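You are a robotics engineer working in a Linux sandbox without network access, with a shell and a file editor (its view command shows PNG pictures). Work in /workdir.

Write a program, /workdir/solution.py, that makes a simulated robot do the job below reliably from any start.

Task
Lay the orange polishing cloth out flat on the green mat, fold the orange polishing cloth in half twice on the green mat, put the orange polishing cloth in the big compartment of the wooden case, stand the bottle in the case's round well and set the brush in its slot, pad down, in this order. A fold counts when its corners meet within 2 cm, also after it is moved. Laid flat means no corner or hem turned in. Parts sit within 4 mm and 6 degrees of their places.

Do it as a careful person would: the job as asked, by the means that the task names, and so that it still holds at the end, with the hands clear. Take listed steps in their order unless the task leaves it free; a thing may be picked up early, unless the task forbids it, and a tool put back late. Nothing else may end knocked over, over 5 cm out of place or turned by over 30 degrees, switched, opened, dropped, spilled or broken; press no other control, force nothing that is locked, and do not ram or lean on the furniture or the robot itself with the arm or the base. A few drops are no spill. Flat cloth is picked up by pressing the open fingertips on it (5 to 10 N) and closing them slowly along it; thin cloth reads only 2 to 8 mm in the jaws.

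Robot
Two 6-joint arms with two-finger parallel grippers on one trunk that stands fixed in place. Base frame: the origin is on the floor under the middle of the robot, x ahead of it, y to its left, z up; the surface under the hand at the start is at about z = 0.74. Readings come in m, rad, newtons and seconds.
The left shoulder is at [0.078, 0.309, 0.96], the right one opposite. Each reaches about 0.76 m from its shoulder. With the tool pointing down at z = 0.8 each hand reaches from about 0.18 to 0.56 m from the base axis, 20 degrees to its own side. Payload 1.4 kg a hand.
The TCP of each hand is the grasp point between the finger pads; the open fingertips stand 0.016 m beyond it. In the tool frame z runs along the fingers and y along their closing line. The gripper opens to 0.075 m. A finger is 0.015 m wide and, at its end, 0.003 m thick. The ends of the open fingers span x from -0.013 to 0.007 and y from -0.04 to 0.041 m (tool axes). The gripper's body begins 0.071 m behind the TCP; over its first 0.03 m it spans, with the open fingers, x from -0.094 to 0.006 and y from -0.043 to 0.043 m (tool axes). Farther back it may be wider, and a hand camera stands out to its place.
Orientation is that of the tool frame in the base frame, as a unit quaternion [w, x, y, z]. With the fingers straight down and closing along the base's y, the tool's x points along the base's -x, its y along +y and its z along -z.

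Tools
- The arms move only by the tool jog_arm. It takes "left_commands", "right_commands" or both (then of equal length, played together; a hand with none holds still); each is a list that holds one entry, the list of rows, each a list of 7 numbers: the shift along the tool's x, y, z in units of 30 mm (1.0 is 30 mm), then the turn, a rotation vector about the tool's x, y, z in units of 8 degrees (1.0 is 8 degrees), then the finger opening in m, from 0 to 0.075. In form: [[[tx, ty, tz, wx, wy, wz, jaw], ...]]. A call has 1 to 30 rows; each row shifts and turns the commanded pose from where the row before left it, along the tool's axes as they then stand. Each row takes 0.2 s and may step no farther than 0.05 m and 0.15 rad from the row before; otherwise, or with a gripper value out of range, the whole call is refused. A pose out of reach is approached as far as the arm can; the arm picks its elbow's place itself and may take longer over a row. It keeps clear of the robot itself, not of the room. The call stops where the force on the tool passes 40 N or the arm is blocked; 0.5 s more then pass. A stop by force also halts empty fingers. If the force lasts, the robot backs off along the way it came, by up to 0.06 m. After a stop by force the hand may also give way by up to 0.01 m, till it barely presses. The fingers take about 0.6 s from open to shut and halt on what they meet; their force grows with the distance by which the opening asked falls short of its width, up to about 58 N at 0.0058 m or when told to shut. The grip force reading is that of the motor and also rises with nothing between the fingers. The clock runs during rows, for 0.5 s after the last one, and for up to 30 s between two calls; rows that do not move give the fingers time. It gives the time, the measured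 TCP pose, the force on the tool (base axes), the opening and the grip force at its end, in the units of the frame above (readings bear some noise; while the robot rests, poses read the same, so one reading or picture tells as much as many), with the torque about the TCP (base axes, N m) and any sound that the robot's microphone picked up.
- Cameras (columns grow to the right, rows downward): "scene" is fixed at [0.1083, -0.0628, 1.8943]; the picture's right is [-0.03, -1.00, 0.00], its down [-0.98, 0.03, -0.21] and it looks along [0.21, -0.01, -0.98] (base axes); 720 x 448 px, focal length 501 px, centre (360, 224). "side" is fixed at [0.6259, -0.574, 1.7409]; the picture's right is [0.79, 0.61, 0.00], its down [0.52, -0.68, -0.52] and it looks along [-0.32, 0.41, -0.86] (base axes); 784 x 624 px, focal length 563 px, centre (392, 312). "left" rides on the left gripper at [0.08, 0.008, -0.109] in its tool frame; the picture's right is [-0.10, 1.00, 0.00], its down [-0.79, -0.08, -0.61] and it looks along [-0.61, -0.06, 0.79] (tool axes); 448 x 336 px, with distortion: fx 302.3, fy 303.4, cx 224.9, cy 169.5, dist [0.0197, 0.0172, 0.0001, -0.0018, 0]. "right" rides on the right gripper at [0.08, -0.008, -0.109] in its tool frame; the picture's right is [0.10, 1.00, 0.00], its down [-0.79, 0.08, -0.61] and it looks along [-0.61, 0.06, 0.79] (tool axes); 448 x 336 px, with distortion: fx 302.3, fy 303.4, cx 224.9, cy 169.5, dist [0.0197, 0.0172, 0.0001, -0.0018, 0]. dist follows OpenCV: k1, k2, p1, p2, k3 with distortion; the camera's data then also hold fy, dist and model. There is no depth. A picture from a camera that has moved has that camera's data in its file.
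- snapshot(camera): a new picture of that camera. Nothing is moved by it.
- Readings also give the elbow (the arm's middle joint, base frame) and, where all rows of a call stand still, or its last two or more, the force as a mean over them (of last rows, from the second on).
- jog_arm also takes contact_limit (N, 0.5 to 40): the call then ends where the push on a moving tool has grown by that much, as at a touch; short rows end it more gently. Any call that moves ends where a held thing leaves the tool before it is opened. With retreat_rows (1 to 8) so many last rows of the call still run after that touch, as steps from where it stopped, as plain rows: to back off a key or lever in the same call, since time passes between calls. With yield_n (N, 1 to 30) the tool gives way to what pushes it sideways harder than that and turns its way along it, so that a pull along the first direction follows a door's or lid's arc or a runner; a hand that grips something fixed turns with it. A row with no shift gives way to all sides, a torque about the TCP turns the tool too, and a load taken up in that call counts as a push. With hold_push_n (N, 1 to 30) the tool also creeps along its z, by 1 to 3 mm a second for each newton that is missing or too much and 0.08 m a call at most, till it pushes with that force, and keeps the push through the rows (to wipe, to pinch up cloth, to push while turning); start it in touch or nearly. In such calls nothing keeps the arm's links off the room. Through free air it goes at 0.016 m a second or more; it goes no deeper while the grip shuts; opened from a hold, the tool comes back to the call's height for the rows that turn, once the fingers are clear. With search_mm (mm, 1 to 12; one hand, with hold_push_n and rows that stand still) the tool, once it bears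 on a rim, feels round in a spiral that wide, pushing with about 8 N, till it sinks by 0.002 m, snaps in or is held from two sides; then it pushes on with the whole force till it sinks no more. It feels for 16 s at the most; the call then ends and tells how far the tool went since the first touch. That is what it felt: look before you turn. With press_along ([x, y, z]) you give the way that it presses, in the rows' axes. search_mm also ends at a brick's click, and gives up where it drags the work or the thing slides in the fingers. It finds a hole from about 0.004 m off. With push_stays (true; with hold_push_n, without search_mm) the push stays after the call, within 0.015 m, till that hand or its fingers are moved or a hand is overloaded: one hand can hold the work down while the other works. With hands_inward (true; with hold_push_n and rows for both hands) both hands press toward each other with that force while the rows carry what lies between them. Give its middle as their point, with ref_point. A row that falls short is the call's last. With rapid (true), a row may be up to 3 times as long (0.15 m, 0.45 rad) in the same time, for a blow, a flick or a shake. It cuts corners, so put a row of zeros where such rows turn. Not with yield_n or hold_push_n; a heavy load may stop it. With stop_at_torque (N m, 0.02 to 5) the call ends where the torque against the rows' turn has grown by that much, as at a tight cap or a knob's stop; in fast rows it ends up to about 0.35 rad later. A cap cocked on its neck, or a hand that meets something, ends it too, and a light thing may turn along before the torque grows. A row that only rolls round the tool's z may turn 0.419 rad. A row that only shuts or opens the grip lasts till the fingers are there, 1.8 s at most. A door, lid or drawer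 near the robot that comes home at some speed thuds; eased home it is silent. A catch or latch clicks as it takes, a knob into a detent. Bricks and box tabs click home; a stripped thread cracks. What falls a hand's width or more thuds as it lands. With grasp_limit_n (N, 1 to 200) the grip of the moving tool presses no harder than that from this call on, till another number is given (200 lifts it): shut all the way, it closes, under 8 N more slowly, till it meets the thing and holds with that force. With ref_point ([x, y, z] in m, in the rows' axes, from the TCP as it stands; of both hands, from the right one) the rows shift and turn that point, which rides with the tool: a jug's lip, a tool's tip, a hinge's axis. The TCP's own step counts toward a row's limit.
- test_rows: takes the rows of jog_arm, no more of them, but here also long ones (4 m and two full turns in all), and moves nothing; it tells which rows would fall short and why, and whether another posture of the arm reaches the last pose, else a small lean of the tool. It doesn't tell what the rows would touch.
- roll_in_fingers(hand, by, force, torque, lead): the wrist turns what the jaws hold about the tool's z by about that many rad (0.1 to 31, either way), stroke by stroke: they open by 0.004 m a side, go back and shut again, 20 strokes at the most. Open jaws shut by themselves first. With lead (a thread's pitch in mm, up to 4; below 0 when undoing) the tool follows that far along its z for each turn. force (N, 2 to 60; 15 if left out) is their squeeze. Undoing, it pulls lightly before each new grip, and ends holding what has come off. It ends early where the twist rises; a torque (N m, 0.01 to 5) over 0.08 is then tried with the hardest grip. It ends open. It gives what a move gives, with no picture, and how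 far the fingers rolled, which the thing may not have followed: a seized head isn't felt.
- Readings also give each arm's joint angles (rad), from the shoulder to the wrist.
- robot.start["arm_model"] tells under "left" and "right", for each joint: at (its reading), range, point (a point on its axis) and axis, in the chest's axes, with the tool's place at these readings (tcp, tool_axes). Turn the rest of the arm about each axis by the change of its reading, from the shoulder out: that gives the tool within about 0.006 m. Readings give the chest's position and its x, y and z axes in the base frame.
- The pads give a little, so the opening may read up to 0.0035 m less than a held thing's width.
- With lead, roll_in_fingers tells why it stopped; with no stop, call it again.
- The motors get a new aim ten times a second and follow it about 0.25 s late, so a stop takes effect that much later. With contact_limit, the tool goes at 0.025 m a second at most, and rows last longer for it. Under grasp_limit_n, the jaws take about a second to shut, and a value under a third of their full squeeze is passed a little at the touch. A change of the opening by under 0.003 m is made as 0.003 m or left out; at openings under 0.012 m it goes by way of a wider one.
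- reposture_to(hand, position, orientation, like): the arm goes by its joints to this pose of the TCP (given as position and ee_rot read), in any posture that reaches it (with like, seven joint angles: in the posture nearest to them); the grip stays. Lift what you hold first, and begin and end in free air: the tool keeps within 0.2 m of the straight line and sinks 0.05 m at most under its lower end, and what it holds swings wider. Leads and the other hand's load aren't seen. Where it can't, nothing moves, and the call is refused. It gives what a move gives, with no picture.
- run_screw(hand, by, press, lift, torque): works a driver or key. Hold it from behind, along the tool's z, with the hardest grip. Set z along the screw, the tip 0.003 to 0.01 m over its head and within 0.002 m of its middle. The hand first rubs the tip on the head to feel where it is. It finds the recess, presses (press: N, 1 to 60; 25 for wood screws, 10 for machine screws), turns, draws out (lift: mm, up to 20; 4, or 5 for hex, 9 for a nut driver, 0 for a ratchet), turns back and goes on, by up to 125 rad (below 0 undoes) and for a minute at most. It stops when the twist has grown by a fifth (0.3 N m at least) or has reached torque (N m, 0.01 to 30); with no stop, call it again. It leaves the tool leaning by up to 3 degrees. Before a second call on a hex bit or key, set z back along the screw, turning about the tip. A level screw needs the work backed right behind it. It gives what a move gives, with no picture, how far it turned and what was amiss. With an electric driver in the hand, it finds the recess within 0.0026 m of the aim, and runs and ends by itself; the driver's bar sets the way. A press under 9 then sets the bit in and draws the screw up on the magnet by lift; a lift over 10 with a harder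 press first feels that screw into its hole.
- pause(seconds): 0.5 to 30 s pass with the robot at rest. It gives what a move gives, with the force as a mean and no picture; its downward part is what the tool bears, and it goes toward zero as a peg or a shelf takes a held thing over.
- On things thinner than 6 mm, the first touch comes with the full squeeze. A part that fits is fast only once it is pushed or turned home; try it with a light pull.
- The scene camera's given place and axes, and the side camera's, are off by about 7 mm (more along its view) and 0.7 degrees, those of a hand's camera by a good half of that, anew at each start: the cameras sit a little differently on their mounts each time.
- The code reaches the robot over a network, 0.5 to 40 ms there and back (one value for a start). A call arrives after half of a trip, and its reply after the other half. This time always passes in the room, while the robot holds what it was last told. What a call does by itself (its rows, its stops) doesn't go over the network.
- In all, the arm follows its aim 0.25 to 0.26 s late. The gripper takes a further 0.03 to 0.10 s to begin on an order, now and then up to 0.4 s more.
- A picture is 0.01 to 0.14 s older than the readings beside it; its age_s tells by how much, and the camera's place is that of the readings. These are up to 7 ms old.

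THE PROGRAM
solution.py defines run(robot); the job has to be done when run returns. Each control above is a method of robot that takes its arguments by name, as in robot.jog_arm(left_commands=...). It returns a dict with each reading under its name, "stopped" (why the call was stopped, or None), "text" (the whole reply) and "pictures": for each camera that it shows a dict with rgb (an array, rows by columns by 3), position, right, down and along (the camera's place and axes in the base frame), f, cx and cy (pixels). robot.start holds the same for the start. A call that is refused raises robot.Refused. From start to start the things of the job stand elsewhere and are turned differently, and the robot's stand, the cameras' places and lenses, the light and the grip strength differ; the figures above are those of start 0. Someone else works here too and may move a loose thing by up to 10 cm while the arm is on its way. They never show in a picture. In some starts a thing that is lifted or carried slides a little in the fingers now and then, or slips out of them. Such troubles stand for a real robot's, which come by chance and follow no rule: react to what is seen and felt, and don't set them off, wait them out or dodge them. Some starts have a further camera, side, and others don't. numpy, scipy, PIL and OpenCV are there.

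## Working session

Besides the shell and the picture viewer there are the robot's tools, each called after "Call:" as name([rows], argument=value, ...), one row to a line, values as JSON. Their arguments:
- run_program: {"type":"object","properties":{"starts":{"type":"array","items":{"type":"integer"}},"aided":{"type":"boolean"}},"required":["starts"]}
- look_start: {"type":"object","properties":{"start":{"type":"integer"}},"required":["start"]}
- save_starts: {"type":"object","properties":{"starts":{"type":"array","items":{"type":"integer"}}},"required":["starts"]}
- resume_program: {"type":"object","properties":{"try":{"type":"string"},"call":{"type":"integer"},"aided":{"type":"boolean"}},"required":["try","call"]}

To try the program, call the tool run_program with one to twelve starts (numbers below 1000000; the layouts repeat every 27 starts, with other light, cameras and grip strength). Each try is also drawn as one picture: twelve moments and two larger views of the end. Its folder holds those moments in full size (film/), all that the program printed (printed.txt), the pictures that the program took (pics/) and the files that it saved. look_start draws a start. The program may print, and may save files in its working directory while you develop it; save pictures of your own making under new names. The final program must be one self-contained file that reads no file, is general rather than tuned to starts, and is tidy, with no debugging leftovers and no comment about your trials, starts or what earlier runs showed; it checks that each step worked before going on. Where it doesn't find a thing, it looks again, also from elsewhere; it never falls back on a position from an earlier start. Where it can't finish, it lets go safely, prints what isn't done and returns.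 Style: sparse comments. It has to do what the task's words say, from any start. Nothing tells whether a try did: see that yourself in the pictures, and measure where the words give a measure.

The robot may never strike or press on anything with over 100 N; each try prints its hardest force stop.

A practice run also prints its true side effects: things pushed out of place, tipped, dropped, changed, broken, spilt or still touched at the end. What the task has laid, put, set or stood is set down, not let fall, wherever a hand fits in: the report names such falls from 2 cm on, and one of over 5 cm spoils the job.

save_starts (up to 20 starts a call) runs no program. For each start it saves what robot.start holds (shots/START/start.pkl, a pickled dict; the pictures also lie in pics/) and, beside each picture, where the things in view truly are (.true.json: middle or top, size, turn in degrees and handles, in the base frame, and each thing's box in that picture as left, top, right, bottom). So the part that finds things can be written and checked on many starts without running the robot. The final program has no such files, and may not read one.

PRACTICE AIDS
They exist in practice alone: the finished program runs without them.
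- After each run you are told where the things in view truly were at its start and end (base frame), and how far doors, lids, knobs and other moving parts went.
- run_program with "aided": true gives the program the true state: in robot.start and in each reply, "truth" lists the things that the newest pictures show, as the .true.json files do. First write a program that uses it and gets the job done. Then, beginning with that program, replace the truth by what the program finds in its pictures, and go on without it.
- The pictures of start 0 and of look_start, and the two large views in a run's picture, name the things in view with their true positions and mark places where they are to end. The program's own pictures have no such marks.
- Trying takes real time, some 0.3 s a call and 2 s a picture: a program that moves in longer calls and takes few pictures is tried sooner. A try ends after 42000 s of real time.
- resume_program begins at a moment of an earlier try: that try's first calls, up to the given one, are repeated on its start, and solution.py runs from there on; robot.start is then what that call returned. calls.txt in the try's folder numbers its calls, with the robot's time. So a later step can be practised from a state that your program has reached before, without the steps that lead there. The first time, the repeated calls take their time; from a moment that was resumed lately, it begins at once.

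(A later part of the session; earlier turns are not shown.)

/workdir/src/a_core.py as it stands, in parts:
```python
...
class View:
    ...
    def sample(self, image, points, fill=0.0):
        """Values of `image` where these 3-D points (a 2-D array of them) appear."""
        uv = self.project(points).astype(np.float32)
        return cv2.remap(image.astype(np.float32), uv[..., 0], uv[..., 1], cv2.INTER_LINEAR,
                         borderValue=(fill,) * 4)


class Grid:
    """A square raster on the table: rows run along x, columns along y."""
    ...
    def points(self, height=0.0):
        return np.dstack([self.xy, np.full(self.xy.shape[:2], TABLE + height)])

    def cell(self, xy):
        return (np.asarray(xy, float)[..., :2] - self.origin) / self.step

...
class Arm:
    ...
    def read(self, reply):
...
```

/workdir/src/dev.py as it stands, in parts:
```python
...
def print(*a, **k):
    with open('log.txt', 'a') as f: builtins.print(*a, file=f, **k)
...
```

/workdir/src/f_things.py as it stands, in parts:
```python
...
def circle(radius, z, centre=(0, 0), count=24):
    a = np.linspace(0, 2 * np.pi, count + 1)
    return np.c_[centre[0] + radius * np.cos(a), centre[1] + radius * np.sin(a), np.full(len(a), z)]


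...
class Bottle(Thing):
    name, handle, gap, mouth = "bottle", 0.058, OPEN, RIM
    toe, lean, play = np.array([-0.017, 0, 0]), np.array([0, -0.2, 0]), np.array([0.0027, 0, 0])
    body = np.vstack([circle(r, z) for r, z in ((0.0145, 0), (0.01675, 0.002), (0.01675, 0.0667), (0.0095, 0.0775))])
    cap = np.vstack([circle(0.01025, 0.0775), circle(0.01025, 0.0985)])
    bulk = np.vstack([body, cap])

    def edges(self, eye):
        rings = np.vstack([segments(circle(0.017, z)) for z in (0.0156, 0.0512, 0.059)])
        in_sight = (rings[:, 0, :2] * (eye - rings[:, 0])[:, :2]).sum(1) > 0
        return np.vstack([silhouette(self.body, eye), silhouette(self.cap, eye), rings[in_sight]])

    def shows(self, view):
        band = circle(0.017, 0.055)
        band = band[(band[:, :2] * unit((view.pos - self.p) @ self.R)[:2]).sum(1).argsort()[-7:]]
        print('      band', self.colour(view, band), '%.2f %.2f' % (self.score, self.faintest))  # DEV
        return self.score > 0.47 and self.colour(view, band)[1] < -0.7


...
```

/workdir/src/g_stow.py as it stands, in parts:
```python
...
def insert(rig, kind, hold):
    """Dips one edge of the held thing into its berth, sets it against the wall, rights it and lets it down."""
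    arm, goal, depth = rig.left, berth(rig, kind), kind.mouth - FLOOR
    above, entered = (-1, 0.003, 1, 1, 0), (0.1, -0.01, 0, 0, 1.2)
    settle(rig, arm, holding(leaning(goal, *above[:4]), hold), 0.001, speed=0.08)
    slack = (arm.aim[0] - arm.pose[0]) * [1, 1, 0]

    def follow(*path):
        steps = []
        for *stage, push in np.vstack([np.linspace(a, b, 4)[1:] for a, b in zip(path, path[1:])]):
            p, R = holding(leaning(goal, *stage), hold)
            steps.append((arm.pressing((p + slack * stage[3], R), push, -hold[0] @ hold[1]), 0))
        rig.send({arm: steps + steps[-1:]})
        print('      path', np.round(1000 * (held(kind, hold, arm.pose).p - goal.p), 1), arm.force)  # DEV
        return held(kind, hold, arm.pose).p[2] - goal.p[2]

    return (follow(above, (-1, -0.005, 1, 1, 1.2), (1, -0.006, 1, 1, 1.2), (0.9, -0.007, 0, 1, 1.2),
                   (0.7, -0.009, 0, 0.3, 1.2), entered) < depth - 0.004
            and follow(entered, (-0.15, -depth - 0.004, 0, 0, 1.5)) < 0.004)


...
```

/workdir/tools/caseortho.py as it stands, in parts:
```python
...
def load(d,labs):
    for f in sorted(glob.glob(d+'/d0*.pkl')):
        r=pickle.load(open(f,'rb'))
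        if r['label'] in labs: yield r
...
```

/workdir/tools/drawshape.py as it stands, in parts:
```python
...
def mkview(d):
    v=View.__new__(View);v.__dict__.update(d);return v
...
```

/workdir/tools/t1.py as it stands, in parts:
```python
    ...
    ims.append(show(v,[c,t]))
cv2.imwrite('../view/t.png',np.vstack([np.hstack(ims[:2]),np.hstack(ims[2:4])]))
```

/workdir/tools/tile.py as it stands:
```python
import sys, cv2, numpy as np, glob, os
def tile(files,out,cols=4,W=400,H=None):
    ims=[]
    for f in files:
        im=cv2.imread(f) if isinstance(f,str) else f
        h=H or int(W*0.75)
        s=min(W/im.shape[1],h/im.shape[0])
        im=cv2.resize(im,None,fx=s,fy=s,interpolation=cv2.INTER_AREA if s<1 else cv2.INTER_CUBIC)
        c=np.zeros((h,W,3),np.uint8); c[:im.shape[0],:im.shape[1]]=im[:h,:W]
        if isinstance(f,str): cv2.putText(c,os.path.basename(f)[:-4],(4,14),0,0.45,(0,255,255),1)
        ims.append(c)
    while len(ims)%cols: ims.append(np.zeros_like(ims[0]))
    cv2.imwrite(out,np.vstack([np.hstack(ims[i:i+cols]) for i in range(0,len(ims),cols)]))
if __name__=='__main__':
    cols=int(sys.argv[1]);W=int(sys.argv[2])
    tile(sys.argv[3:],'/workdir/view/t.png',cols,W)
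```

Call:
run_program(starts=[0,1,4,5,6,21,26,34], aided=true)

```text
start 0: the program ran to its end; ended at 119 s after 88 calls; force stops 0; side effects: none; picture: runs/032_start0/film.png
truly, at the start (base frame, m): orange polishing cloth middle [0.447, -0.444, 0.756], its own corners [[0.411, -0.342, 0.741], [0.452, -0.416, 0.741], [0.53, -0.51, 0.741], [0.487, -0.414, 0.741]], 26% lying open; green mat top [0.475, -0.155, 0.74], turned -90.0 degrees; big compartment of the wooden case top [0.435, 0.198, 0.75], turned -90.0 degrees; cleaner bottle middle [0.5, 0.435, 0.789], turned -43.0 degrees; record brush middle [0.399, 0.332, 0.76], turned -81.0 degrees; cleaning job tray middle [0.435, 0.21, 0.747], turned -90.0 degrees; wooden case middle [0.435, 0.168, 0.758], turned -90.0 degrees
truly, at the end (base frame, m): orange polishing cloth middle [0.447, -0.444, 0.756], its own corners [[0.411, -0.342, 0.741], [0.452, -0.416, 0.741], [0.53, -0.51, 0.741], [0.487, -0.414, 0.741]], 26% lying open; green mat top [0.475, -0.155, 0.74], turned -90.0 degrees; big compartment of the wooden case top [0.432, 0.198, 0.75], turned -91.0 degrees; cleaner bottle middle [0.487, 0.082, 0.799], turned -86.0 degrees; record brush middle [0.404, 0.082, 0.765], turned -90.0 degrees; cleaning job tray middle [0.435, 0.21, 0.747], turned -90.0 degrees; wooden case middle [0.432, 0.168, 0.758], turned -91.0 degrees

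start 1: the program ran to its end; ended at 125 s after 91 calls; force stops 0; side effects: none; picture: runs/032_start1/film.png
truly, at the start (base frame, m): orange polishing cloth middle [0.497, -0.466, 0.757], its own corners [[0.425, -0.378, 0.741], [0.483, -0.442, 0.741], [0.597, -0.46, 0.741], [0.466, -0.53, 0.741]], 27% lying open; green mat top [0.525, -0.155, 0.74], turned -90.0 degrees; big compartment of the wooden case top [0.485, 0.198, 0.75], turned -90.0 degrees; cleaner bottle middle [0.554, 0.421, 0.789], turned 162.0 degrees; record brush middle [0.449, 0.332, 0.76], turned -81.0 degrees; cleaning job tray middle [0.485, 0.21, 0.747], turned -90.0 degrees; wooden case middle [0.485, 0.168, 0.758], turned -90.0 degrees
truly, at the end (base frame, m): orange polishing cloth middle [0.497, -0.466, 0.757], its own corners [[0.425, -0.378, 0.741], [0.483, -0.442, 0.741], [0.597, -0.46, 0.741], [0.466, -0.53, 0.741]], 27% lying open; green mat top [0.525, -0.155, 0.74], turned -90.0 degrees; big compartment of the wooden case top [0.481, 0.199, 0.75], turned -91.0 degrees; cleaner bottle middle [0.536, 0.083, 0.799], turned 122.0 degrees; record brush middle [0.451, 0.083, 0.765], turned -91.0 degrees; cleaning job tray middle [0.485, 0.21, 0.747], turned -90.0 degrees; wooden case middle [0.48, 0.169, 0.758], turned -91.0 degrees

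start 4: the program ran to its end; ended at 123 s after 88 calls; force stops 0; side effects: none; picture: runs/032_start4/film.png
truly, at the start (base frame, m): orange polishing cloth middle [0.378, -0.489, 0.755], its own corners [[0.387, -0.373, 0.741], [0.389, -0.451, 0.741], [0.441, -0.556, 0.741], [0.405, -0.584, 0.741]], 24% lying open; green mat top [0.475, -0.155, 0.74], turned -90.0 degrees; big compartment of the wooden case top [0.435, 0.198, 0.75], turned -90.0 degrees; cleaner bottle middle [0.5, 0.448, 0.789], turned -172.0 degrees; record brush middle [0.399, 0.332, 0.76], turned -81.0 degrees; cleaning job tray middle [0.435, 0.21, 0.747], turned -90.0 degrees; wooden case middle [0.435, 0.168, 0.758], turned -90.0 degrees
truly, at the end (base frame, m): orange polishing cloth middle [0.378, -0.489, 0.755], its own corners [[0.387, -0.373, 0.741], [0.389, -0.451, 0.741], [0.441, -0.556, 0.741], [0.405, -0.584, 0.741]], 24% lying open; green mat top [0.475, -0.155, 0.74], turned -90.0 degrees; big compartment of the wooden case top [0.431, 0.195, 0.75], turned -91.0 degrees; cleaner bottle middle [0.486, 0.079, 0.799], turned 143.0 degrees; record brush middle [0.403, 0.08, 0.765], turned -91.0 degrees; cleaning job tray middle [0.435, 0.21, 0.747], turned -90.0 degrees; wooden case middle [0.431, 0.165, 0.758], turned -91.0 degrees

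start 5: the program ran to its end; ended at 127 s after 94 calls; force stops 0; side effects: none; picture: runs/032_start5/film.png
truly, at the start (base frame, m): orange polishing cloth middle [0.467, -0.252, 0.757], its own corners [[0.46, -0.149, 0.741], [0.478, -0.227, 0.741], [0.525, -0.346, 0.741], [0.504, -0.221, 0.75]], 23% lying open; green mat top [0.475, 0.045, 0.74], turned -90.0 degrees; big compartment of the wooden case top [0.435, 0.398, 0.75], turned -90.0 degrees; cleaner bottle middle [0.495, 0.646, 0.789], turned -20.0 degrees; record brush middle [0.399, 0.532, 0.76], turned -81.0 degrees; cleaning job tray middle [0.435, 0.41, 0.747], turned -90.0 degrees; wooden case middle [0.435, 0.368, 0.758], turned -90.0 degrees
truly, at the end (base frame, m): orange polishing cloth middle [0.467, -0.252, 0.757], its own corners [[0.46, -0.149, 0.741], [0.478, -0.227, 0.741], [0.525, -0.346, 0.741], [0.504, -0.221, 0.75]], 23% lying open; green mat top [0.475, 0.045, 0.74], turned -90.0 degrees; big compartment of the wooden case top [0.431, 0.399, 0.75], turned -91.0 degrees; cleaner bottle middle [0.486, 0.283, 0.799], turned -61.0 degrees; record brush middle [0.401, 0.283, 0.765], turned -91.0 degrees; cleaning job tray middle [0.435, 0.41, 0.747], turned -90.0 degrees; wooden case middle [0.431, 0.369, 0.758], turned -91.0 degrees; channel one fader middle [0.435, -0.597, 0.789], slid to 0.0 (shut 0.0, open 0.07); channel two fader middle [0.431, -0.628, 0.789], slid to 0.008 (shut 0.0, open 0.07); channel three fader middle [0.416, -0.655, 0.789], slid to 0.004 (shut 0.0, open 0.07); channel four fader middle [0.401, -0.681, 0.789], slid to 0.0 (shut 0.0, open 0.07); channel five fader middle [0.397, -0.712, 0.789], slid to 0.008 (shut 0.0,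 open 0.07); channel six fader middle [0.382, -0.738, 0.789], slid to 0.004 (shut 0.0, open 0.07); effect fader middle [0.367, -0.764, 0.789], slid to 0.0 (shut 0.0, open 0.07); group fader middle [0.354, -0.796, 0.789], slid to 0.0 (shut 0.0, open 0.07); mixer effect mute button middle [0.385, -0.79, 0.787], slid to -0.0 (shut 0.0, open 0.002)
truly, parts that move: channel one fader slides from 0 (shut) to 70 (open) mm: 0 at the start, 0 to 0 on the way, 0 at the end; channel two fader slides from 0 (shut) to 70 (open) mm: 8 at the start, 8 to 8 on the way, 8 at the end; channel three fader slides from 0 (shut) to 70 (open) mm: 4 at the start, 4 to 4 on the way, 4 at the end; channel four fader slides from 0 (shut) to 70 (open) mm: 0 at the start, 0 to 0 on the way, 0 at the end; channel five fader slides from 0 (shut) to 70 (open) mm: 8 at the start, 8 to 8 on the way, 8 at the end; channel six fader slides from 0 (shut) to 70 (open) mm: 4 at the start, 4 to 4 on the way, 4 at the end; effect fader slides from 0 (shut) to 70 (open) mm: 0 at the start, 0 to 0 on the way, 0 at the end; group fader slides from 0 (shut) to 70 (open) mm: 0 at the start, 0 to 0 on the way, 0 at the end

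start 6: the program ran to its end; ended at 124 s after 90 calls; force stops 0; side effects: none; picture: runs/032_start6/film.png
truly, at the start (base frame, m): orange polishing cloth middle [0.467, -0.399, 0.757], its own corners [[0.415, -0.306, 0.741], [0.476, -0.368, 0.741], [0.572, -0.44, 0.741], [0.403, -0.442, 0.741]], 30% lying open; green mat top [0.475, -0.105, 0.74], turned -90.0 degrees; big compartment of the wooden case top [0.435, 0.248, 0.75], turned -90.0 degrees; cleaner bottle middle [0.499, 0.487, 0.789], turned 25.0 degrees; record brush middle [0.399, 0.382, 0.76], turned -81.0 degrees; cleaning job tray middle [0.435, 0.26, 0.747], turned -90.0 degrees; wooden case middle [0.435, 0.218, 0.758], turned -90.0 degrees
truly, at the end (base frame, m): orange polishing cloth middle [0.467, -0.399, 0.757], its own corners [[0.415, -0.306, 0.741], [0.476, -0.368, 0.741], [0.572, -0.44, 0.741], [0.403, -0.442, 0.741]], 30% lying open; green mat top [0.475, -0.105, 0.74], turned -90.0 degrees; big compartment of the wooden case top [0.432, 0.246, 0.75], turned -91.0 degrees; cleaner bottle middle [0.486, 0.13, 0.799], turned -20.0 degrees; record brush middle [0.403, 0.13, 0.765], turned -90.0 degrees; cleaning job tray middle [0.435, 0.26, 0.747], turned -90.0 degrees; wooden case middle [0.432, 0.216, 0.758], turned -91.0 degrees; channel one fader middle [0.434, -0.747, 0.789], slid to 0.0 (shut 0.0, open 0.07); channel two fader middle [0.431, -0.778, 0.789], slid to 0.008 (shut 0.0, open 0.07)
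truly, parts that move: channel one fader slides from 0 (shut) to 70 (open) mm: 0 at the start, 0 to 0 on the way, 0 at the end; channel two fader slides from 0 (shut) to 70 (open) mm: 8 at the start, 8 to 8 on the way, 8 at the end

start 21: the program ran to its end; ended at 119 s after 90 calls; force stops 0; side effects: none; picture: runs/032_start21/film.png
truly, at the start (base frame, m): orange polishing cloth middle [0.498, -0.327, 0.757], its own corners [[0.483, -0.223, 0.741], [0.485, -0.309, 0.741], [0.556, -0.415, 0.741], [0.536, -0.292, 0.741]], 26% lying open; green mat top [0.575, -0.055, 0.74], turned -90.0 degrees; big compartment of the wooden case top [0.535, 0.298, 0.75], turned -90.0 degrees; cleaner bottle middle [0.585, 0.518, 0.789], turned -89.0 degrees; record brush middle [0.499, 0.432, 0.76], turned -81.0 degrees; cleaning job tray middle [0.535, 0.31, 0.747], turned -90.0 degrees; wooden case middle [0.535, 0.268, 0.758], turned -90.0 degrees
truly, at the end (base frame, m): orange polishing cloth middle [0.498, -0.327, 0.757], its own corners [[0.483, -0.223, 0.741], [0.485, -0.309, 0.741], [0.556, -0.415, 0.741], [0.536, -0.292, 0.741]], 26% lying open; green mat top [0.575, -0.055, 0.74], turned -90.0 degrees; big compartment of the wooden case top [0.531, 0.297, 0.75], turned -91.0 degrees; cleaner bottle middle [0.585, 0.182, 0.799], turned -124.0 degrees; record brush middle [0.501, 0.181, 0.765], turned -91.0 degrees; cleaning job tray middle [0.535, 0.31, 0.747], turned -90.0 degrees; wooden case middle [0.53, 0.267, 0.758], turned -91.0 degrees; channel one fader middle [0.534, -0.698, 0.789], slid to 0.0 (shut 0.0, open 0.07)
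truly, parts that move: channel one fader slides from 0 (shut) to 70 (open) mm: 0 at the start, 0 to 0 on the way, 0 at the end; channel two fader slides from 0 (shut) to 70 (open) mm: 8 at the start, 8 to 8 on the way, 8 at the end

start 26: the program ran to its end; ended at 139 s after 101 calls; force stops 0; side effects: none; picture: runs/032_start26/film.png
truly, at the start (base frame, m): orange polishing cloth middle [0.49, -0.536, 0.752], its own corners [[0.504, -0.432, 0.741], [0.511, -0.514, 0.741], [0.526, -0.588, 0.694], [0.519, -0.53, 0.752]], 20% lying open; green mat top [0.525, -0.155, 0.74], turned -90.0 degrees; big compartment of the wooden case top [0.485, 0.198, 0.75], turned -90.0 degrees; cleaner bottle middle [0.545, 0.332, 0.794], turned -75.0 degrees; record brush middle [0.449, 0.332, 0.76], turned -81.0 degrees; cleaning job tray middle [0.485, 0.21, 0.747], turned -90.0 degrees; wooden case middle [0.485, 0.168, 0.758], turned -90.0 degrees
truly, at the end (base frame, m): orange polishing cloth middle [0.49, -0.536, 0.752], its own corners [[0.504, -0.432, 0.741], [0.511, -0.514, 0.741], [0.526, -0.588, 0.694], [0.519, -0.53, 0.752]], 20% lying open; green mat top [0.525, -0.155, 0.74], turned -90.0 degrees; big compartment of the wooden case top [0.481, 0.198, 0.75], turned -91.0 degrees; cleaner bottle middle [0.535, 0.082, 0.799], turned -103.0 degrees; record brush middle [0.451, 0.082, 0.765], turned -91.0 degrees; cleaning job tray middle [0.485, 0.21, 0.747], turned -90.0 degrees; wooden case middle [0.48, 0.168, 0.758], turned -91.0 degrees

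start 34: the program ran to its end; ended at 124 s after 91 calls; force stops 0; side effects: none; picture: runs/032_start34/film.png
truly, at the start (base frame, m): orange polishing cloth middle [0.47, -0.497, 0.753], its own corners [[0.458, -0.385, 0.741], [0.485, -0.473, 0.741], [0.568, -0.554, 0.741], [0.371, -0.53, 0.741]], 36% lying open; green mat top [0.525, -0.155, 0.74], turned -90.0 degrees; big compartment of the wooden case top [0.485, 0.198, 0.75], turned -90.0 degrees; cleaner bottle middle [0.528, 0.438, 0.789], turned 37.0 degrees; record brush middle [0.449, 0.332, 0.76], turned -81.0 degrees; cleaning job tray middle [0.485, 0.21, 0.747], turned -90.0 degrees; wooden case middle [0.485, 0.168, 0.758], turned -90.0 degrees
truly, at the end (base frame, m): orange polishing cloth middle [0.47, -0.497, 0.753], its own corners [[0.458, -0.385, 0.741], [0.485, -0.473, 0.741], [0.568, -0.554, 0.741], [0.371, -0.53, 0.741]], 36% lying open; green mat top [0.525, -0.155, 0.74], turned -90.0 degrees; big compartment of the wooden case top [0.48, 0.196, 0.75], turned -91.0 degrees; cleaner bottle middle [0.535, 0.081, 0.799], turned -4.0 degrees; record brush middle [0.451, 0.081, 0.765], turned -91.0 degrees; cleaning job tray middle [0.485, 0.21, 0.747], turned -90.0 degrees; wooden case middle [0.48, 0.166, 0.758], turned -91.0 degrees
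```

```bash
cd /workdir && python3 - <<'E'
s=open('src/g_stow.py').read()
s=s.replace("above, entered = (-1, 0.003, 1, 1, 0), (0.1, -0.01, 0, 0, 1.2)","above, entered = (-1, 0.003, 1, 1, 0), (0, -0.01, 0, 0, 1.2)")
s=s.replace('''(1, -0.006, 1, 1, 1.2), (0.9, -0.007, 0, 1, 1.2),
                   (0.7, -0.009, 0, 0.3, 1.2), entered)''','''(0.75, -0.006, 1, 1, 1.2), (0.65, -0.007, 0, 1, 1.2),
                   (0.5, -0.009, 0, 0.3, 1.2), entered)''')
s=s.replace("(-0.15, -depth - 0.004, 0, 0, 1.5)","(-0.35, -depth - 0.004, 0, 0, 1.5)")
open('src/g_stow.py','w').write(s)
s=open('src/f_things.py').read()
s=s.replace("np.array([0.0027, 0, 0])","np.array([0.0032, 0, 0])")
open('src/f_things.py','w').write(s)
E
for r in 023_start1 025_start1; do cat runs/$r/log.txt | cut -c1-170; done; cat tools/side.py; cat tools/raw.py; cat tools/build.py
```

```text
[146 211s] pinched open 0.84 top 29 [[-111,153,2],[90,145,1],[97,-111,1],[-114,-102,1]] w [20, 20]
[149 215s] hang open 0.17 top 142 [[60,153,15],[86,134,50],[59,-99,22],[55,-104,17]] w [20, 20]
[152 217s] laid open 0.49 top 30 [[36,153,1],[35,120,2],[39,-111,1],[37,-104,1]] w [20, 20]
[155 219s] open open 0.51 top 25 [[36,153,1],[40,117,1],[39,-109,1],[37,-103,1]] w [300, 296]
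[159 224s] free open 0.51 top 25 [[36,153,1],[40,117,1],[39,-109,1],[37,-103,1]] w [300, 296]
[167 239s] smooth open 0.50 top 11 [[35,156,1],[28,148,2],[37,-104,2],[37,-102,1]] w [0, 0]
[174 254s] pinched open 0.40 top 47 [[28,140,1],[27,119,3],[34,-68,2],[32,-72,2]] w [0, 23]
[177 256s] lifted open 0.11 top 147 [[25,63,1],[35,40,23],[40,15,28],[31,11,18]] w [0, 23]
[180 258s] down open 0.20 top 52 [[30,74,1],[44,73,3],[41,58,16],[38,55,18]] w [0, 23]
[185 264s] free open 0.24 top 32 [[30,74,1],[44,73,3],[41,58,16],[38,55,18]] w [0, 456]
import sys,glob,pickle,os,numpy as np,cv2
sys.path.insert(0,'/workdir/tools')
from drawshape import mkview, Mat, at
# side.py cols W run [run..] : kept overview pictures, cropped round the mat
cols,W=int(sys.argv[1]),int(sys.argv[2]);ims=[];V=int(os.environ.get('V',0));H=float(os.environ.get('H',0.25))
labs=os.environ.get('L');labs=labs and labs.split(',')
for d in sys.argv[3:]:
    for f in sorted(glob.glob(d+'/d[0-9]*.pkl')):
        r=pickle.load(open(f,'rb'))
        if labs and r['label'].split()[0] not in labs: continue
        v=mkview(r['views'][min(V,len(r['views'])-1)])
        if v.rgb.shape[0]==336 and not labs: continue
        c=at(r['mat'][0]+[0,float(os.environ.get('Y',0))],0.04);u=v.project(c[None])[0];h=H*v.K[0,0]/np.linalg.norm(c-v.pos)
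        M=np.array([[W/2/h,0,W/2-u[0]*W/2/h],[0,W/2/h,W/2-u[1]*W/2/h]])
        im=cv2.warpAffine(v.rgb,M,(W,W),flags=cv2.INTER_CUBIC)[...,::-1].copy()
        cv2.putText(im,'%s %s %d'%(d.rstrip('/').split('start')[-1],r['label'],r['n']),(3,12),0,0.42,(255,255,255),1)
        ims.append(im)
if os.environ.get('S'): a,b=os.environ['S'].split(':');ims=ims[int(a):int(b)]
cols=min(cols,len(ims))
while len(ims)%cols: ims.append(np.zeros_like(ims[0]))
cv2.imwrite('/workdir/view/t.png',np.vstack([np.hstack(ims[i:i+cols]) for i in range(0,len(ims),cols)]))
import sys,glob,pickle,os,numpy as np,cv2
# raw.py run labels(comma) cols W [first last] : hand pictures, cropped round the fingers
d,labs,cols,W=sys.argv[1],sys.argv[2].split(','),int(sys.argv[3]),int(sys.argv[4])
ims=[]
for f in sorted(glob.glob(d+'/d0*.pkl')+glob.glob(d+'/d1*.pkl')):
    r=pickle.load(open(f,'rb'))
    if r['label'] in labs:
        im=r['views'][0]['rgb']
        if os.environ.get('CROP','1')=='1' and im.shape[0]==336: im=im[40:250,105:345]
        im=cv2.resize(im,(W,int(W*im.shape[0]/im.shape[1])),interpolation=cv2.INTER_CUBIC)[...,::-1].copy()
        cv2.putText(im,'%s %d'%(r['label'],r['n']),(3,12),0,0.4,(255,255,255),1)
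        ims.append(im)
if len(sys.argv)>5: ims=ims[int(sys.argv[5]):int(sys.argv[6])]
while len(ims)%cols: ims.append(np.zeros_like(ims[0]))
cv2.imwrite('/workdir/view/t.png',np.vstack([np.hstack(ims[i:i+cols]) for i in range(0,len(ims),cols)]))
import sys,pickle,base64,glob
# build.py part part ... [@run:n]
res='None';parts=[]
for a in sys.argv[1:]:
    if a[0]=='@':
        d,n=a[1:].split(':');n=int(n)
        res=repr(base64.b64encode(pickle.dumps((n,pickle.load(open(f'/workdir/runs/{d}/state.pkl','rb'))[n]))))
    else: parts.append(a)
s=''.join(open(f'/workdir/src/{p}.py').read() for p in parts)
if 'dev' in parts: s+='\nRESUME = '+res+'\n'
compile(s,'solution.py','exec')
open('/workdir/solution.py','w').write(s)
```

```bash
cd /workdir && H=0.2 python3 tools/side.py 4 380 runs/023_start1 runs/025_start1
```

```text
(no output)
```

View /workdir/view/t.png

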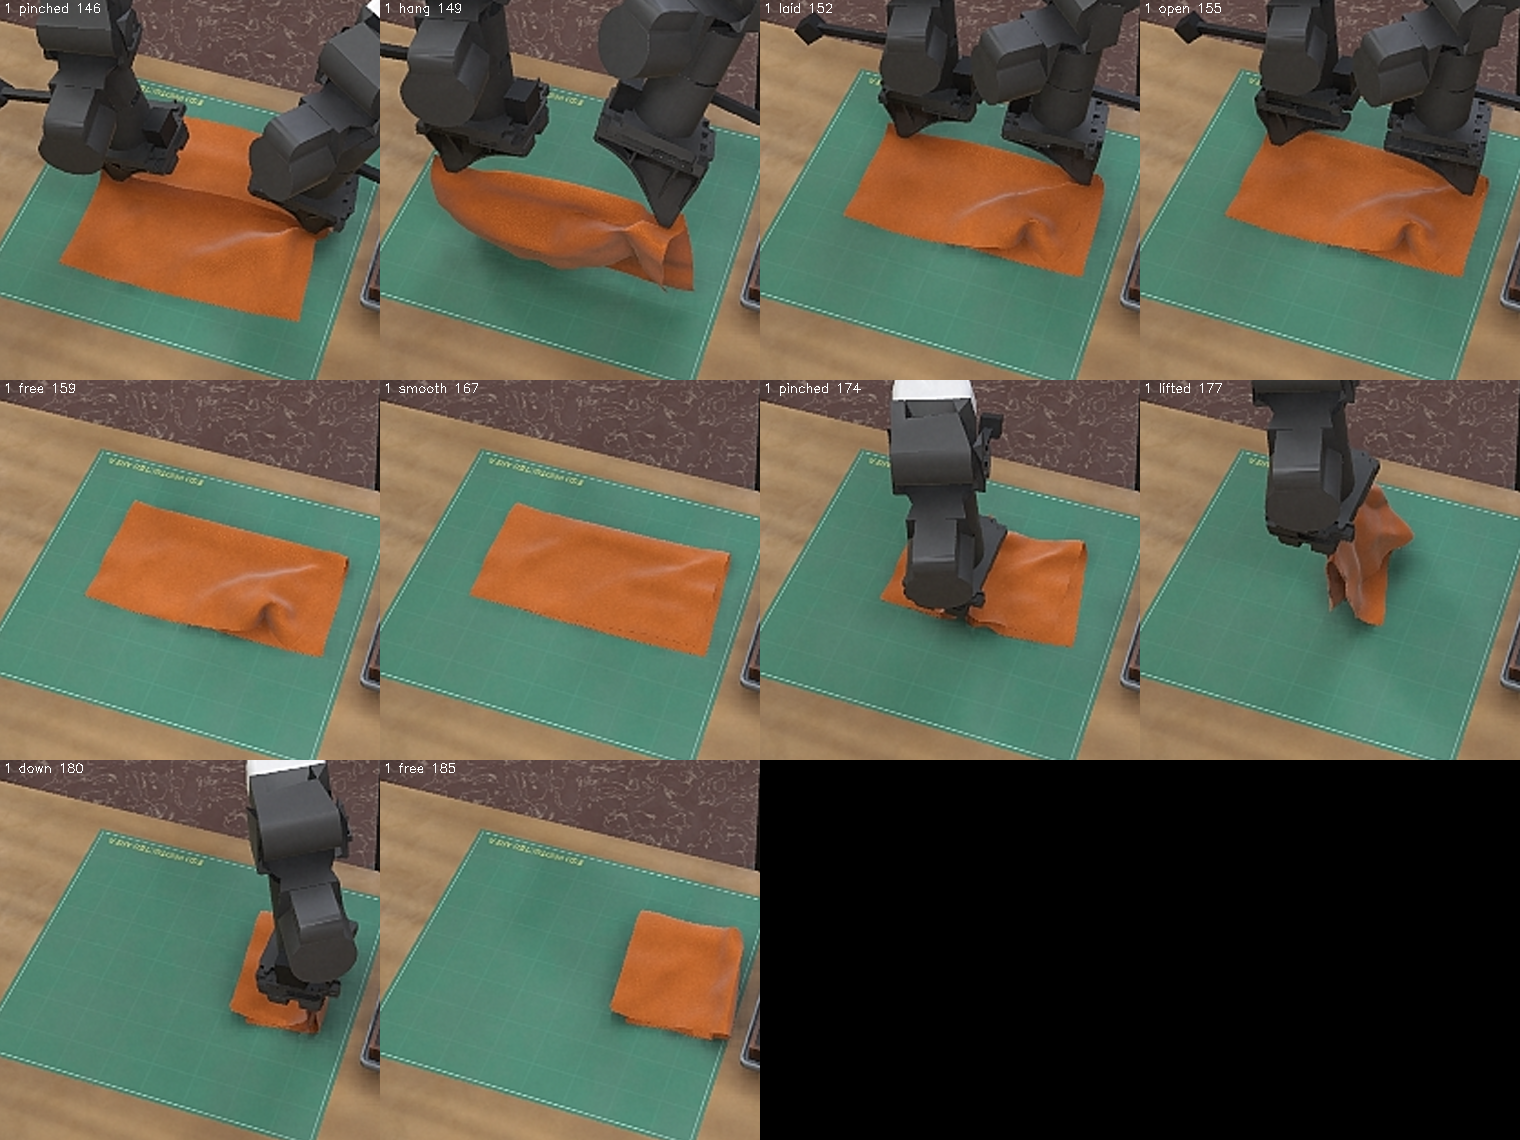

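```bash
cd /workdir && cat tools/seq.py | head -30; for s in 0 12 17; do echo "== $s"; grep -E "^\[|take|corners|lost|no tool|not there" runs/027_start$s/log.txt | sed -E 's/\[\[.*\]\] w \[.*\]//; s/ +/ /g' | cut -c1-130 | head -44; done
```

```text
from drawshape import *
# seq.py run-glob [label] : one row per run
ims=[];cols=int(os.environ.get('COLS',7));W=int(os.environ.get('W',190))
for d in sys.argv[2:]:
    row=[]
    for f in sorted(glob.glob(d+'/d0*.pkl')):
        r=pickle.load(open(f,'rb'))
        if r['label']!=sys.argv[1]: continue
        vs=[mkview(v) for v in r['views']];m=Mat(*r['mat'])
        ob=[(m.point(-0.04, 0.365), np.array([0.0975, 0.1675]), 0.035)]
        if r['label']=='close': sh=Shape(vs,Grid(r['xy'],0.09,0.0007),ob);half=None
        else: sh=Shape(vs,Grid(m.point(0,-0.1),0.48,0.0015),ob);half=0.2
        row.append(draw(sh,vs[0],r['own'],d.split('start')[-1]+':%d'%r['n'],W,3,half))
    row=row[-cols:]
    ims+=row+[np.zeros((W,W,3),np.uint8)]*(cols-len(row))
tile(ims,'/workdir/view/t.png',cols,W,W)
== 0
[37 43s] cal open 0.26 top 51 
[40 44s] free area 0.24 stray 49 open 0.26 top 51 
 take right [12, -419] c2 miss 77 body -3.1 tilt 0.00 gap 40 w 19
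[53 69s] trail right far 0.258 open 0.30 top 41 
 take left [-106, 35] c0 miss 4 body 0.0 tilt 0.40 gap 36 w 19
[61 84s] hang 0.244 open 0.21 top 242 
[67 91s] folded open 0.46 top 42 
 corners [([91, -100], 259, 3.5, 0.94, ''), ([-76, 46], 196, 8.8, 0.96, 'T'), ([50, -95], 256, 11.0, 0.89, 'T')]
 take right [-72, 53] c1 miss 6 body -0.8 tilt 0.40 gap 46 w 19
[75 110s] hang 0.192 open 0.18 top 256 
[85 124s] free area 0.80 stray 29 open 0.77 top 26 
[85 124s] relay clean False open 0.77 top 26 
 take left [-100, 139] c0 miss 12 body 0.8 tilt 0.30 gap 46 w 27
 take right [-145, -63] c1 miss 7 body -0.8 tilt 0.30 gap 46 w 19
[94 144s] hang 0.182 open 0.16 top 248 
[101 154s] free area 0.59 stray 21 open 0.58 top 29 
 take right [-60, -114] c2 miss 0 body 0.0 tilt 0.00 gap 40 w 23
[114 182s] trail right far 0.310 open 0.41 top 40 
 take left [26, 130] c0 miss 9 body -0.5 tilt 0.45 gap 36 w 23
[122 196s] hang 0.292 open 0.15 top 225 
[128 205s] folded open 0.46 top 29 
 corners [([87, 184], 7, 20.8, 0.99, ''), ([-41, 43], 184, 32.2, 0.9, 'T'), ([98, -142], 323, 38.5, 1.0, 'T')]
[135 215s] trail left far 0.255 open 0.35 top 69 
 take right [14, 75] c2 miss 4 body 0.0 tilt 0.00 gap 36 w 84
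[143 229s] hang 0.242 open 0.20 top 238 
[149 238s] folded open 0.55 top 37 
 corners [([-81, 77], 235, 4.4, 0.94, 'T'), ([50, -128], 54, 11.1, 0.98, 'T'), ([8, -93], 79, 17.1, 0.69, '')]
 take left [-78, 69] c1 miss 8 body 0.8 tilt 0.35 gap 46 w 23
[157 257s] hang 0.202 open 0.17 top 256 
[167 272s] free area 0.49 stray 17 open 0.51 top 27 
 take right [107, 137] c0 miss 5 body -3.1 tilt 0.40 gap 40 w 23
[180 302s] trail right far 0.287 open 0.35 top 34 
 take left [-56, 95] c2 miss 2 body 0.0 tilt 0.35 gap 36 w 68
[188 317s] hang 0.275 open 0.19 top 243 
[194 325s] folded open 0.49 top 44 
 corners [([103, -117], 290, 16.5, 1.0, 'T'), ([-52, 27], 201, 22.1, 0.76, ''), ([-48, 78], 164, 24.0, 0.99, '')]
[201 334s] trail left far 0.258 open 0.30 top 78 
 take right [35, 79] c0 miss 47 body -3.1 tilt 0.00 gap 36 w 15
[209 352s] hang 0.246 open 0.15 top 241 
[215 361s] folded open 0.47 top 22 
 corners [([123, 206], 295, 17.2, 0.98, ''), ([-31, 72], 196, 19.4, 0.78, 'T'), ([93, -28], 59, 32.1, 0.5, '')]
[222 371s] trail right far 0.287 open 0.36 top 25 
 take left [-117, 59] c2 miss 2 body 0.0 tilt 0.30 gap 36 w 27
[230 390s] hang 0.269 open 0.15 top 232 
== 12
[37 46s] cal open 0.25 top 53 
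[40 47s] free area 0.25 stray 47 open 0.25 top 53 
 take right [-69, -389] c2 miss 69 body 0.0 tilt 0.00 gap 40 w 21
[53 77s] trail right far 0.235 open 0.31 top 47 
 take left [-27, -45] c0 miss 1 body 0.0 tilt 0.35 gap 36 w 21
[61 92s] hang 0.224 open 0.20 top 247 
[67 101s] folded open 0.66 top 39 
 corners [([-105, 22], 212, 2.5, 0.98, 'T'), ([30, -189], 311, 2.6, 0.76, 'T'), ([116, -87], 206, 15.4, 0.93, '')]
 take right [-106, 22] c1 miss 0 body -0.8 tilt 0.35 gap 46 w 462
 take right [-107, 24] c1 miss 1 body -0.8 tilt 0.35 gap 56 w 561
 take right [-108, 23] c1 miss 2 body -0.8 tilt 0.35 gap 66 w 657
[89 127s] trail left far 0.310 open 0.55 top 73 
 take right [-37, -84] c2 miss 3 body 0.0 tilt 0.00 gap 36 w 18
[97 140s] hang 0.300 open 0.15 top 235 
[103 148s] folded open 0.51 top 26 
 corners [([-71, 9], 218, 9.2, 0.95, 'T'), ([97, 172], 318, 15.4, 1.0, ''), ([91, -179], 34, 45.1, 0.99, '')]
 take left [-74, 5] c1 miss 3 body 0.8 tilt 0.30 gap 46 w 27
[111 168s] hang 0.200 open 0.15 top 252 
[121 182s] free area 0.55 stray 141 open 0.55 top 19 
 take right [-130, 117] c1 miss 1 body 0.0 tilt 0.00 gap 40 w 18
the right hand lost its hold
[134 210s] free area 0.54 stray 123 open 0.54 top 19 
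 take right [-120, -113] c2 miss 2 body 0.0 tilt 0.00 gap 40 w 27
[147 234s] trail right far 0.298 open 0.47 top 42 
 take left [19, 35] c0 miss 8 body 0.0 tilt 0.25 gap 36 w 23
[155 248s] hang 0.284 open 0.17 top 237 
[161 257s] folded open 0.50 top 32 
 corners [([107, -166], 317, 18.3, 0.99, ''), ([25, 97], 79, 33.4, -0.45, ''), ([90, 110], 40, 72.9, -0.99, '')]
[168 267s] trail left far 0.306 open 0.43 top 66 
 take right [12, -82] c2 miss 22 body -3.1 tilt 0.00 gap 36 w 0
 take right [10, -84] c2 miss 24 body -3.1 tilt 0.00 gap 46 w 21
[184 305s] hang 0.290 open 0.21 top 231 
[190 314s] folded open 0.48 top 31 
 corners [([110, 168], 309, 30.2, 1.0, 'T'), ([46, -145], 38, 32.5, 0.98, ''), ([89, -199], 59, 81.6, 1.0, '')]
[197 324s] trail right far 0.301 open 0.48 top 37 
 take left [60, 36] c0 miss 10 body -0.1 tilt 0.65 gap 36 w 23
[205 339s] hang 0.285 open 0.20 top 236 
[211 347s] folded open 0.48 top 42 
 corners [([-52, 2], 201, 8.6, 1.0, ''), ([103, -136], 286, 17.9, 1.0, ''), ([91, 133], 18, 48.3, -0.85, '')]
 take right [-52, 6] c1 miss 11 body -0.8 tilt 0.40 gap 46 w 27
[219 366s] hang 0.190 open 0.15 top 248 
[229 380s] free area 0.48 stray 114 open 0.50 top 17 
 take right [-87, 119] c0 miss 19 body -3.1 tilt 0.25 gap 40 w 27
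[243 415s] trail right far 0.270 open 0.38 top 42 
== 17
[37 47s] cal open 0.28 top 52 
[40 48s] free area 0.26 stray 35 open 0.28 top 52 
 take right [63, -313] c3 miss 24 body -3.1 tilt 0.20 gap 40 w 0
 take right [72, -305] c3 miss 31 body -3.1 tilt 0.25 gap 50 w 23
[62 91s] trail right far 0.262 open 0.40 top 46 
 take left [-40, 28] c1 miss 1 body 0.0 tilt 0.35 gap 36 w 18
[70 106s] hang 0.254 open 0.20 top 228 
[76 114s] folded open 0.38 top 38 
 corners [([-31, 55], 156, 3.4, 0.92, 'T'), ([112, -111], 272, 27.9, 1.0, ''), ([83, 188], 29, 69.1, 1.0, 'T')]
[83 124s] trail left far 0.268 open 0.45 top 66 
 take right [-57, -15] c3 miss 11 body 0.0 tilt 0.15 gap 36 w 16
[91 138s] hang 0.251 open 0.25 top 228 
[97 146s] folded open 0.55 top 32 
 corners [([-82, 31], 208, 1.7, 0.96, 'T'), ([102, -112], 27, 6.9, 0.76, ''), ([125, 171], 264, 12.1, 1.0, 'T')]
 take left [-83, 27] c2 miss 2 body 0.8 tilt 0.45 gap 46 w 18
[105 166s] hang 0.200 open 0.13 top 234 
[115 181s] free area 0.87 stray 17 open 0.85 top 18 
[115 181s] stretch misfit 24 moves 65 open 0.85 top 18 
[122 194s] stretch misfit 28 moves 40 open 0.84 top 25 
[129 208s] stretch misfit 23 moves 34 open 0.93 top 21 
[136 221s] stretch misfit 23 moves 30 open 0.92 top 10 
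[143 234s] relay clean True open 0.95 top 13 
 take left [-140, 155] c2 miss 2 body 0.8 tilt 0.30 gap 46 w 18
 take right [-103, -89] c3 miss 20 body -0.8 tilt 0.30 gap 46 w 21
[152 253s] hang 0.225 open 0.15 top 238 
[165 270s] free area 0.86 stray 13 open 0.83 top 23 
[165 270s] stretch misfit 45 moves 43 open 0.83 top 23 
[172 283s] stretch misfit 36 moves 48 open 0.78 top 21 
[179 297s] stretch misfit 33 moves 54 open 0.83 top 18 
[186 310s] stretch misfit 23 moves 40 open 0.84 top 19 
[193 324s] relay clean False open 0.88 top 15 
 take left [-141, 152] c2 miss 2 body 0.8 tilt 0.30 gap 46 w 21
 take right [-104, -84] c3 miss 30 body -0.8 tilt 0.30 gap 46 w 30
[202 348s] hang 0.233 open 0.19 top 238 
[209 358s] free area 0.76 stray 6 open 0.73 top 32 
[209 358s] stretch misfit 44 moves 73 open 0.73 top 32 
[216 372s] stretch misfit 58 moves 77 open 0.65 top 16 
[223 386s] stretch misfit 52 moves 78 open 0.66 top 16 
[230 400s] stretch misfit 66 moves 78 open 0.66 top 17 
[237 414s] relay clean True open 0.66 top 17 
 take left [-60, 173] c1 miss 0 body 0.8 tilt 0.30 gap 46 w 18
 take right [-118, -67] c0 miss 1 body -0.8 tilt 0.30 gap 46 w 21
[246 438s] hang 0.233 open 0.15 top 238 
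[259 455s] free area 0.93 stray 12 open 0.89 top 18 
```

```bash
cd /workdir && python3 tools/seq.py survey runs/027_start0 runs/027_start12 runs/027_start17 runs/027_start5 runs/027_start8 runs/027_start21; python3 -c "
from PIL import Image; print(Image.open('/workdir/view/t.png').size)"
```

```text
(1330, 1140)
```

```bash
cd /workdir && W=215 python3 tools/seq.py survey runs/027_start0 runs/027_start12 runs/027_start17 runs/027_start5 runs/027_start8 runs/027_start21
```

```text
(no output)
```

View /workdir/view/t.png

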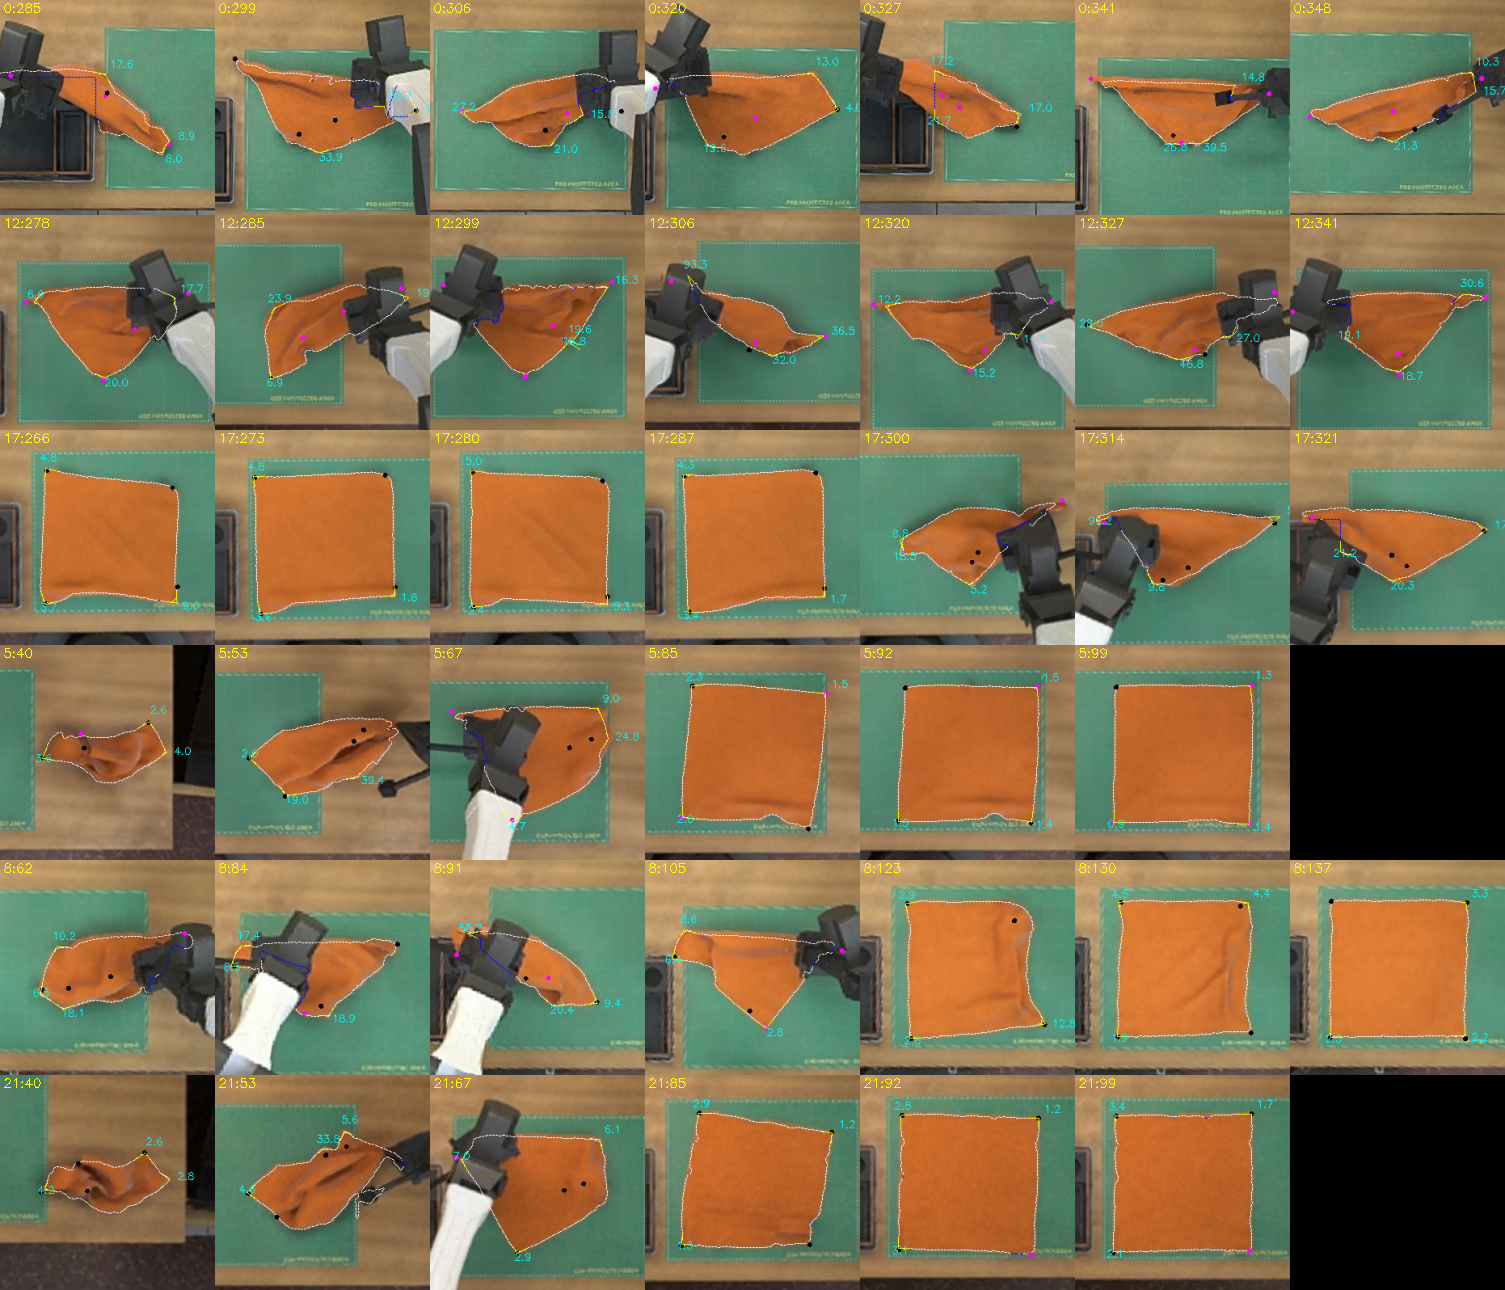

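```bash
cd /workdir/tools && cat > t4.py <<'E'
from drawshape import *
ims=[]
for d in ('17','12','5'):
    k=0
    for f in sorted(glob.glob('../runs/027_start%s/d0*.pkl'%d)):
        r=pickle.load(open(f,'rb'))
        if r['label']!='close': continue
        k+=1
        if (d=='17' and k not in (4,6,7,8,9,10,11,12)) or (d=='12' and k not in (2,3,6,7)) or (d=='5' and k>3): continue
        v=mkview(r['views'][0]);g=Grid(r['xy'],0.06,0.0004)
        im=v.sample(v.rgb,g.points(0.002))[::-1,::-1,::-1]
        im=np.ascontiguousarray(np.clip(im,0,255).astype(np.uint8))
        for P in r['own']:
            c=g.cell(P);cv2.circle(im,(int(300-c[1]),int(300-c[0])),3,(255,0,255),1)
        cv2.putText(im,'%s:%d'%(d,r['n']),(3,12),0,0.4,(255,255,255),1)
        ims.append(im)
ims=ims[:15]
cv2.imwrite('../view/t.png',np.vstack([np.hstack(ims[i:i+5]) for i in (0,5,10)]))
E
python3 t4.py
```

```text
(no output)
```

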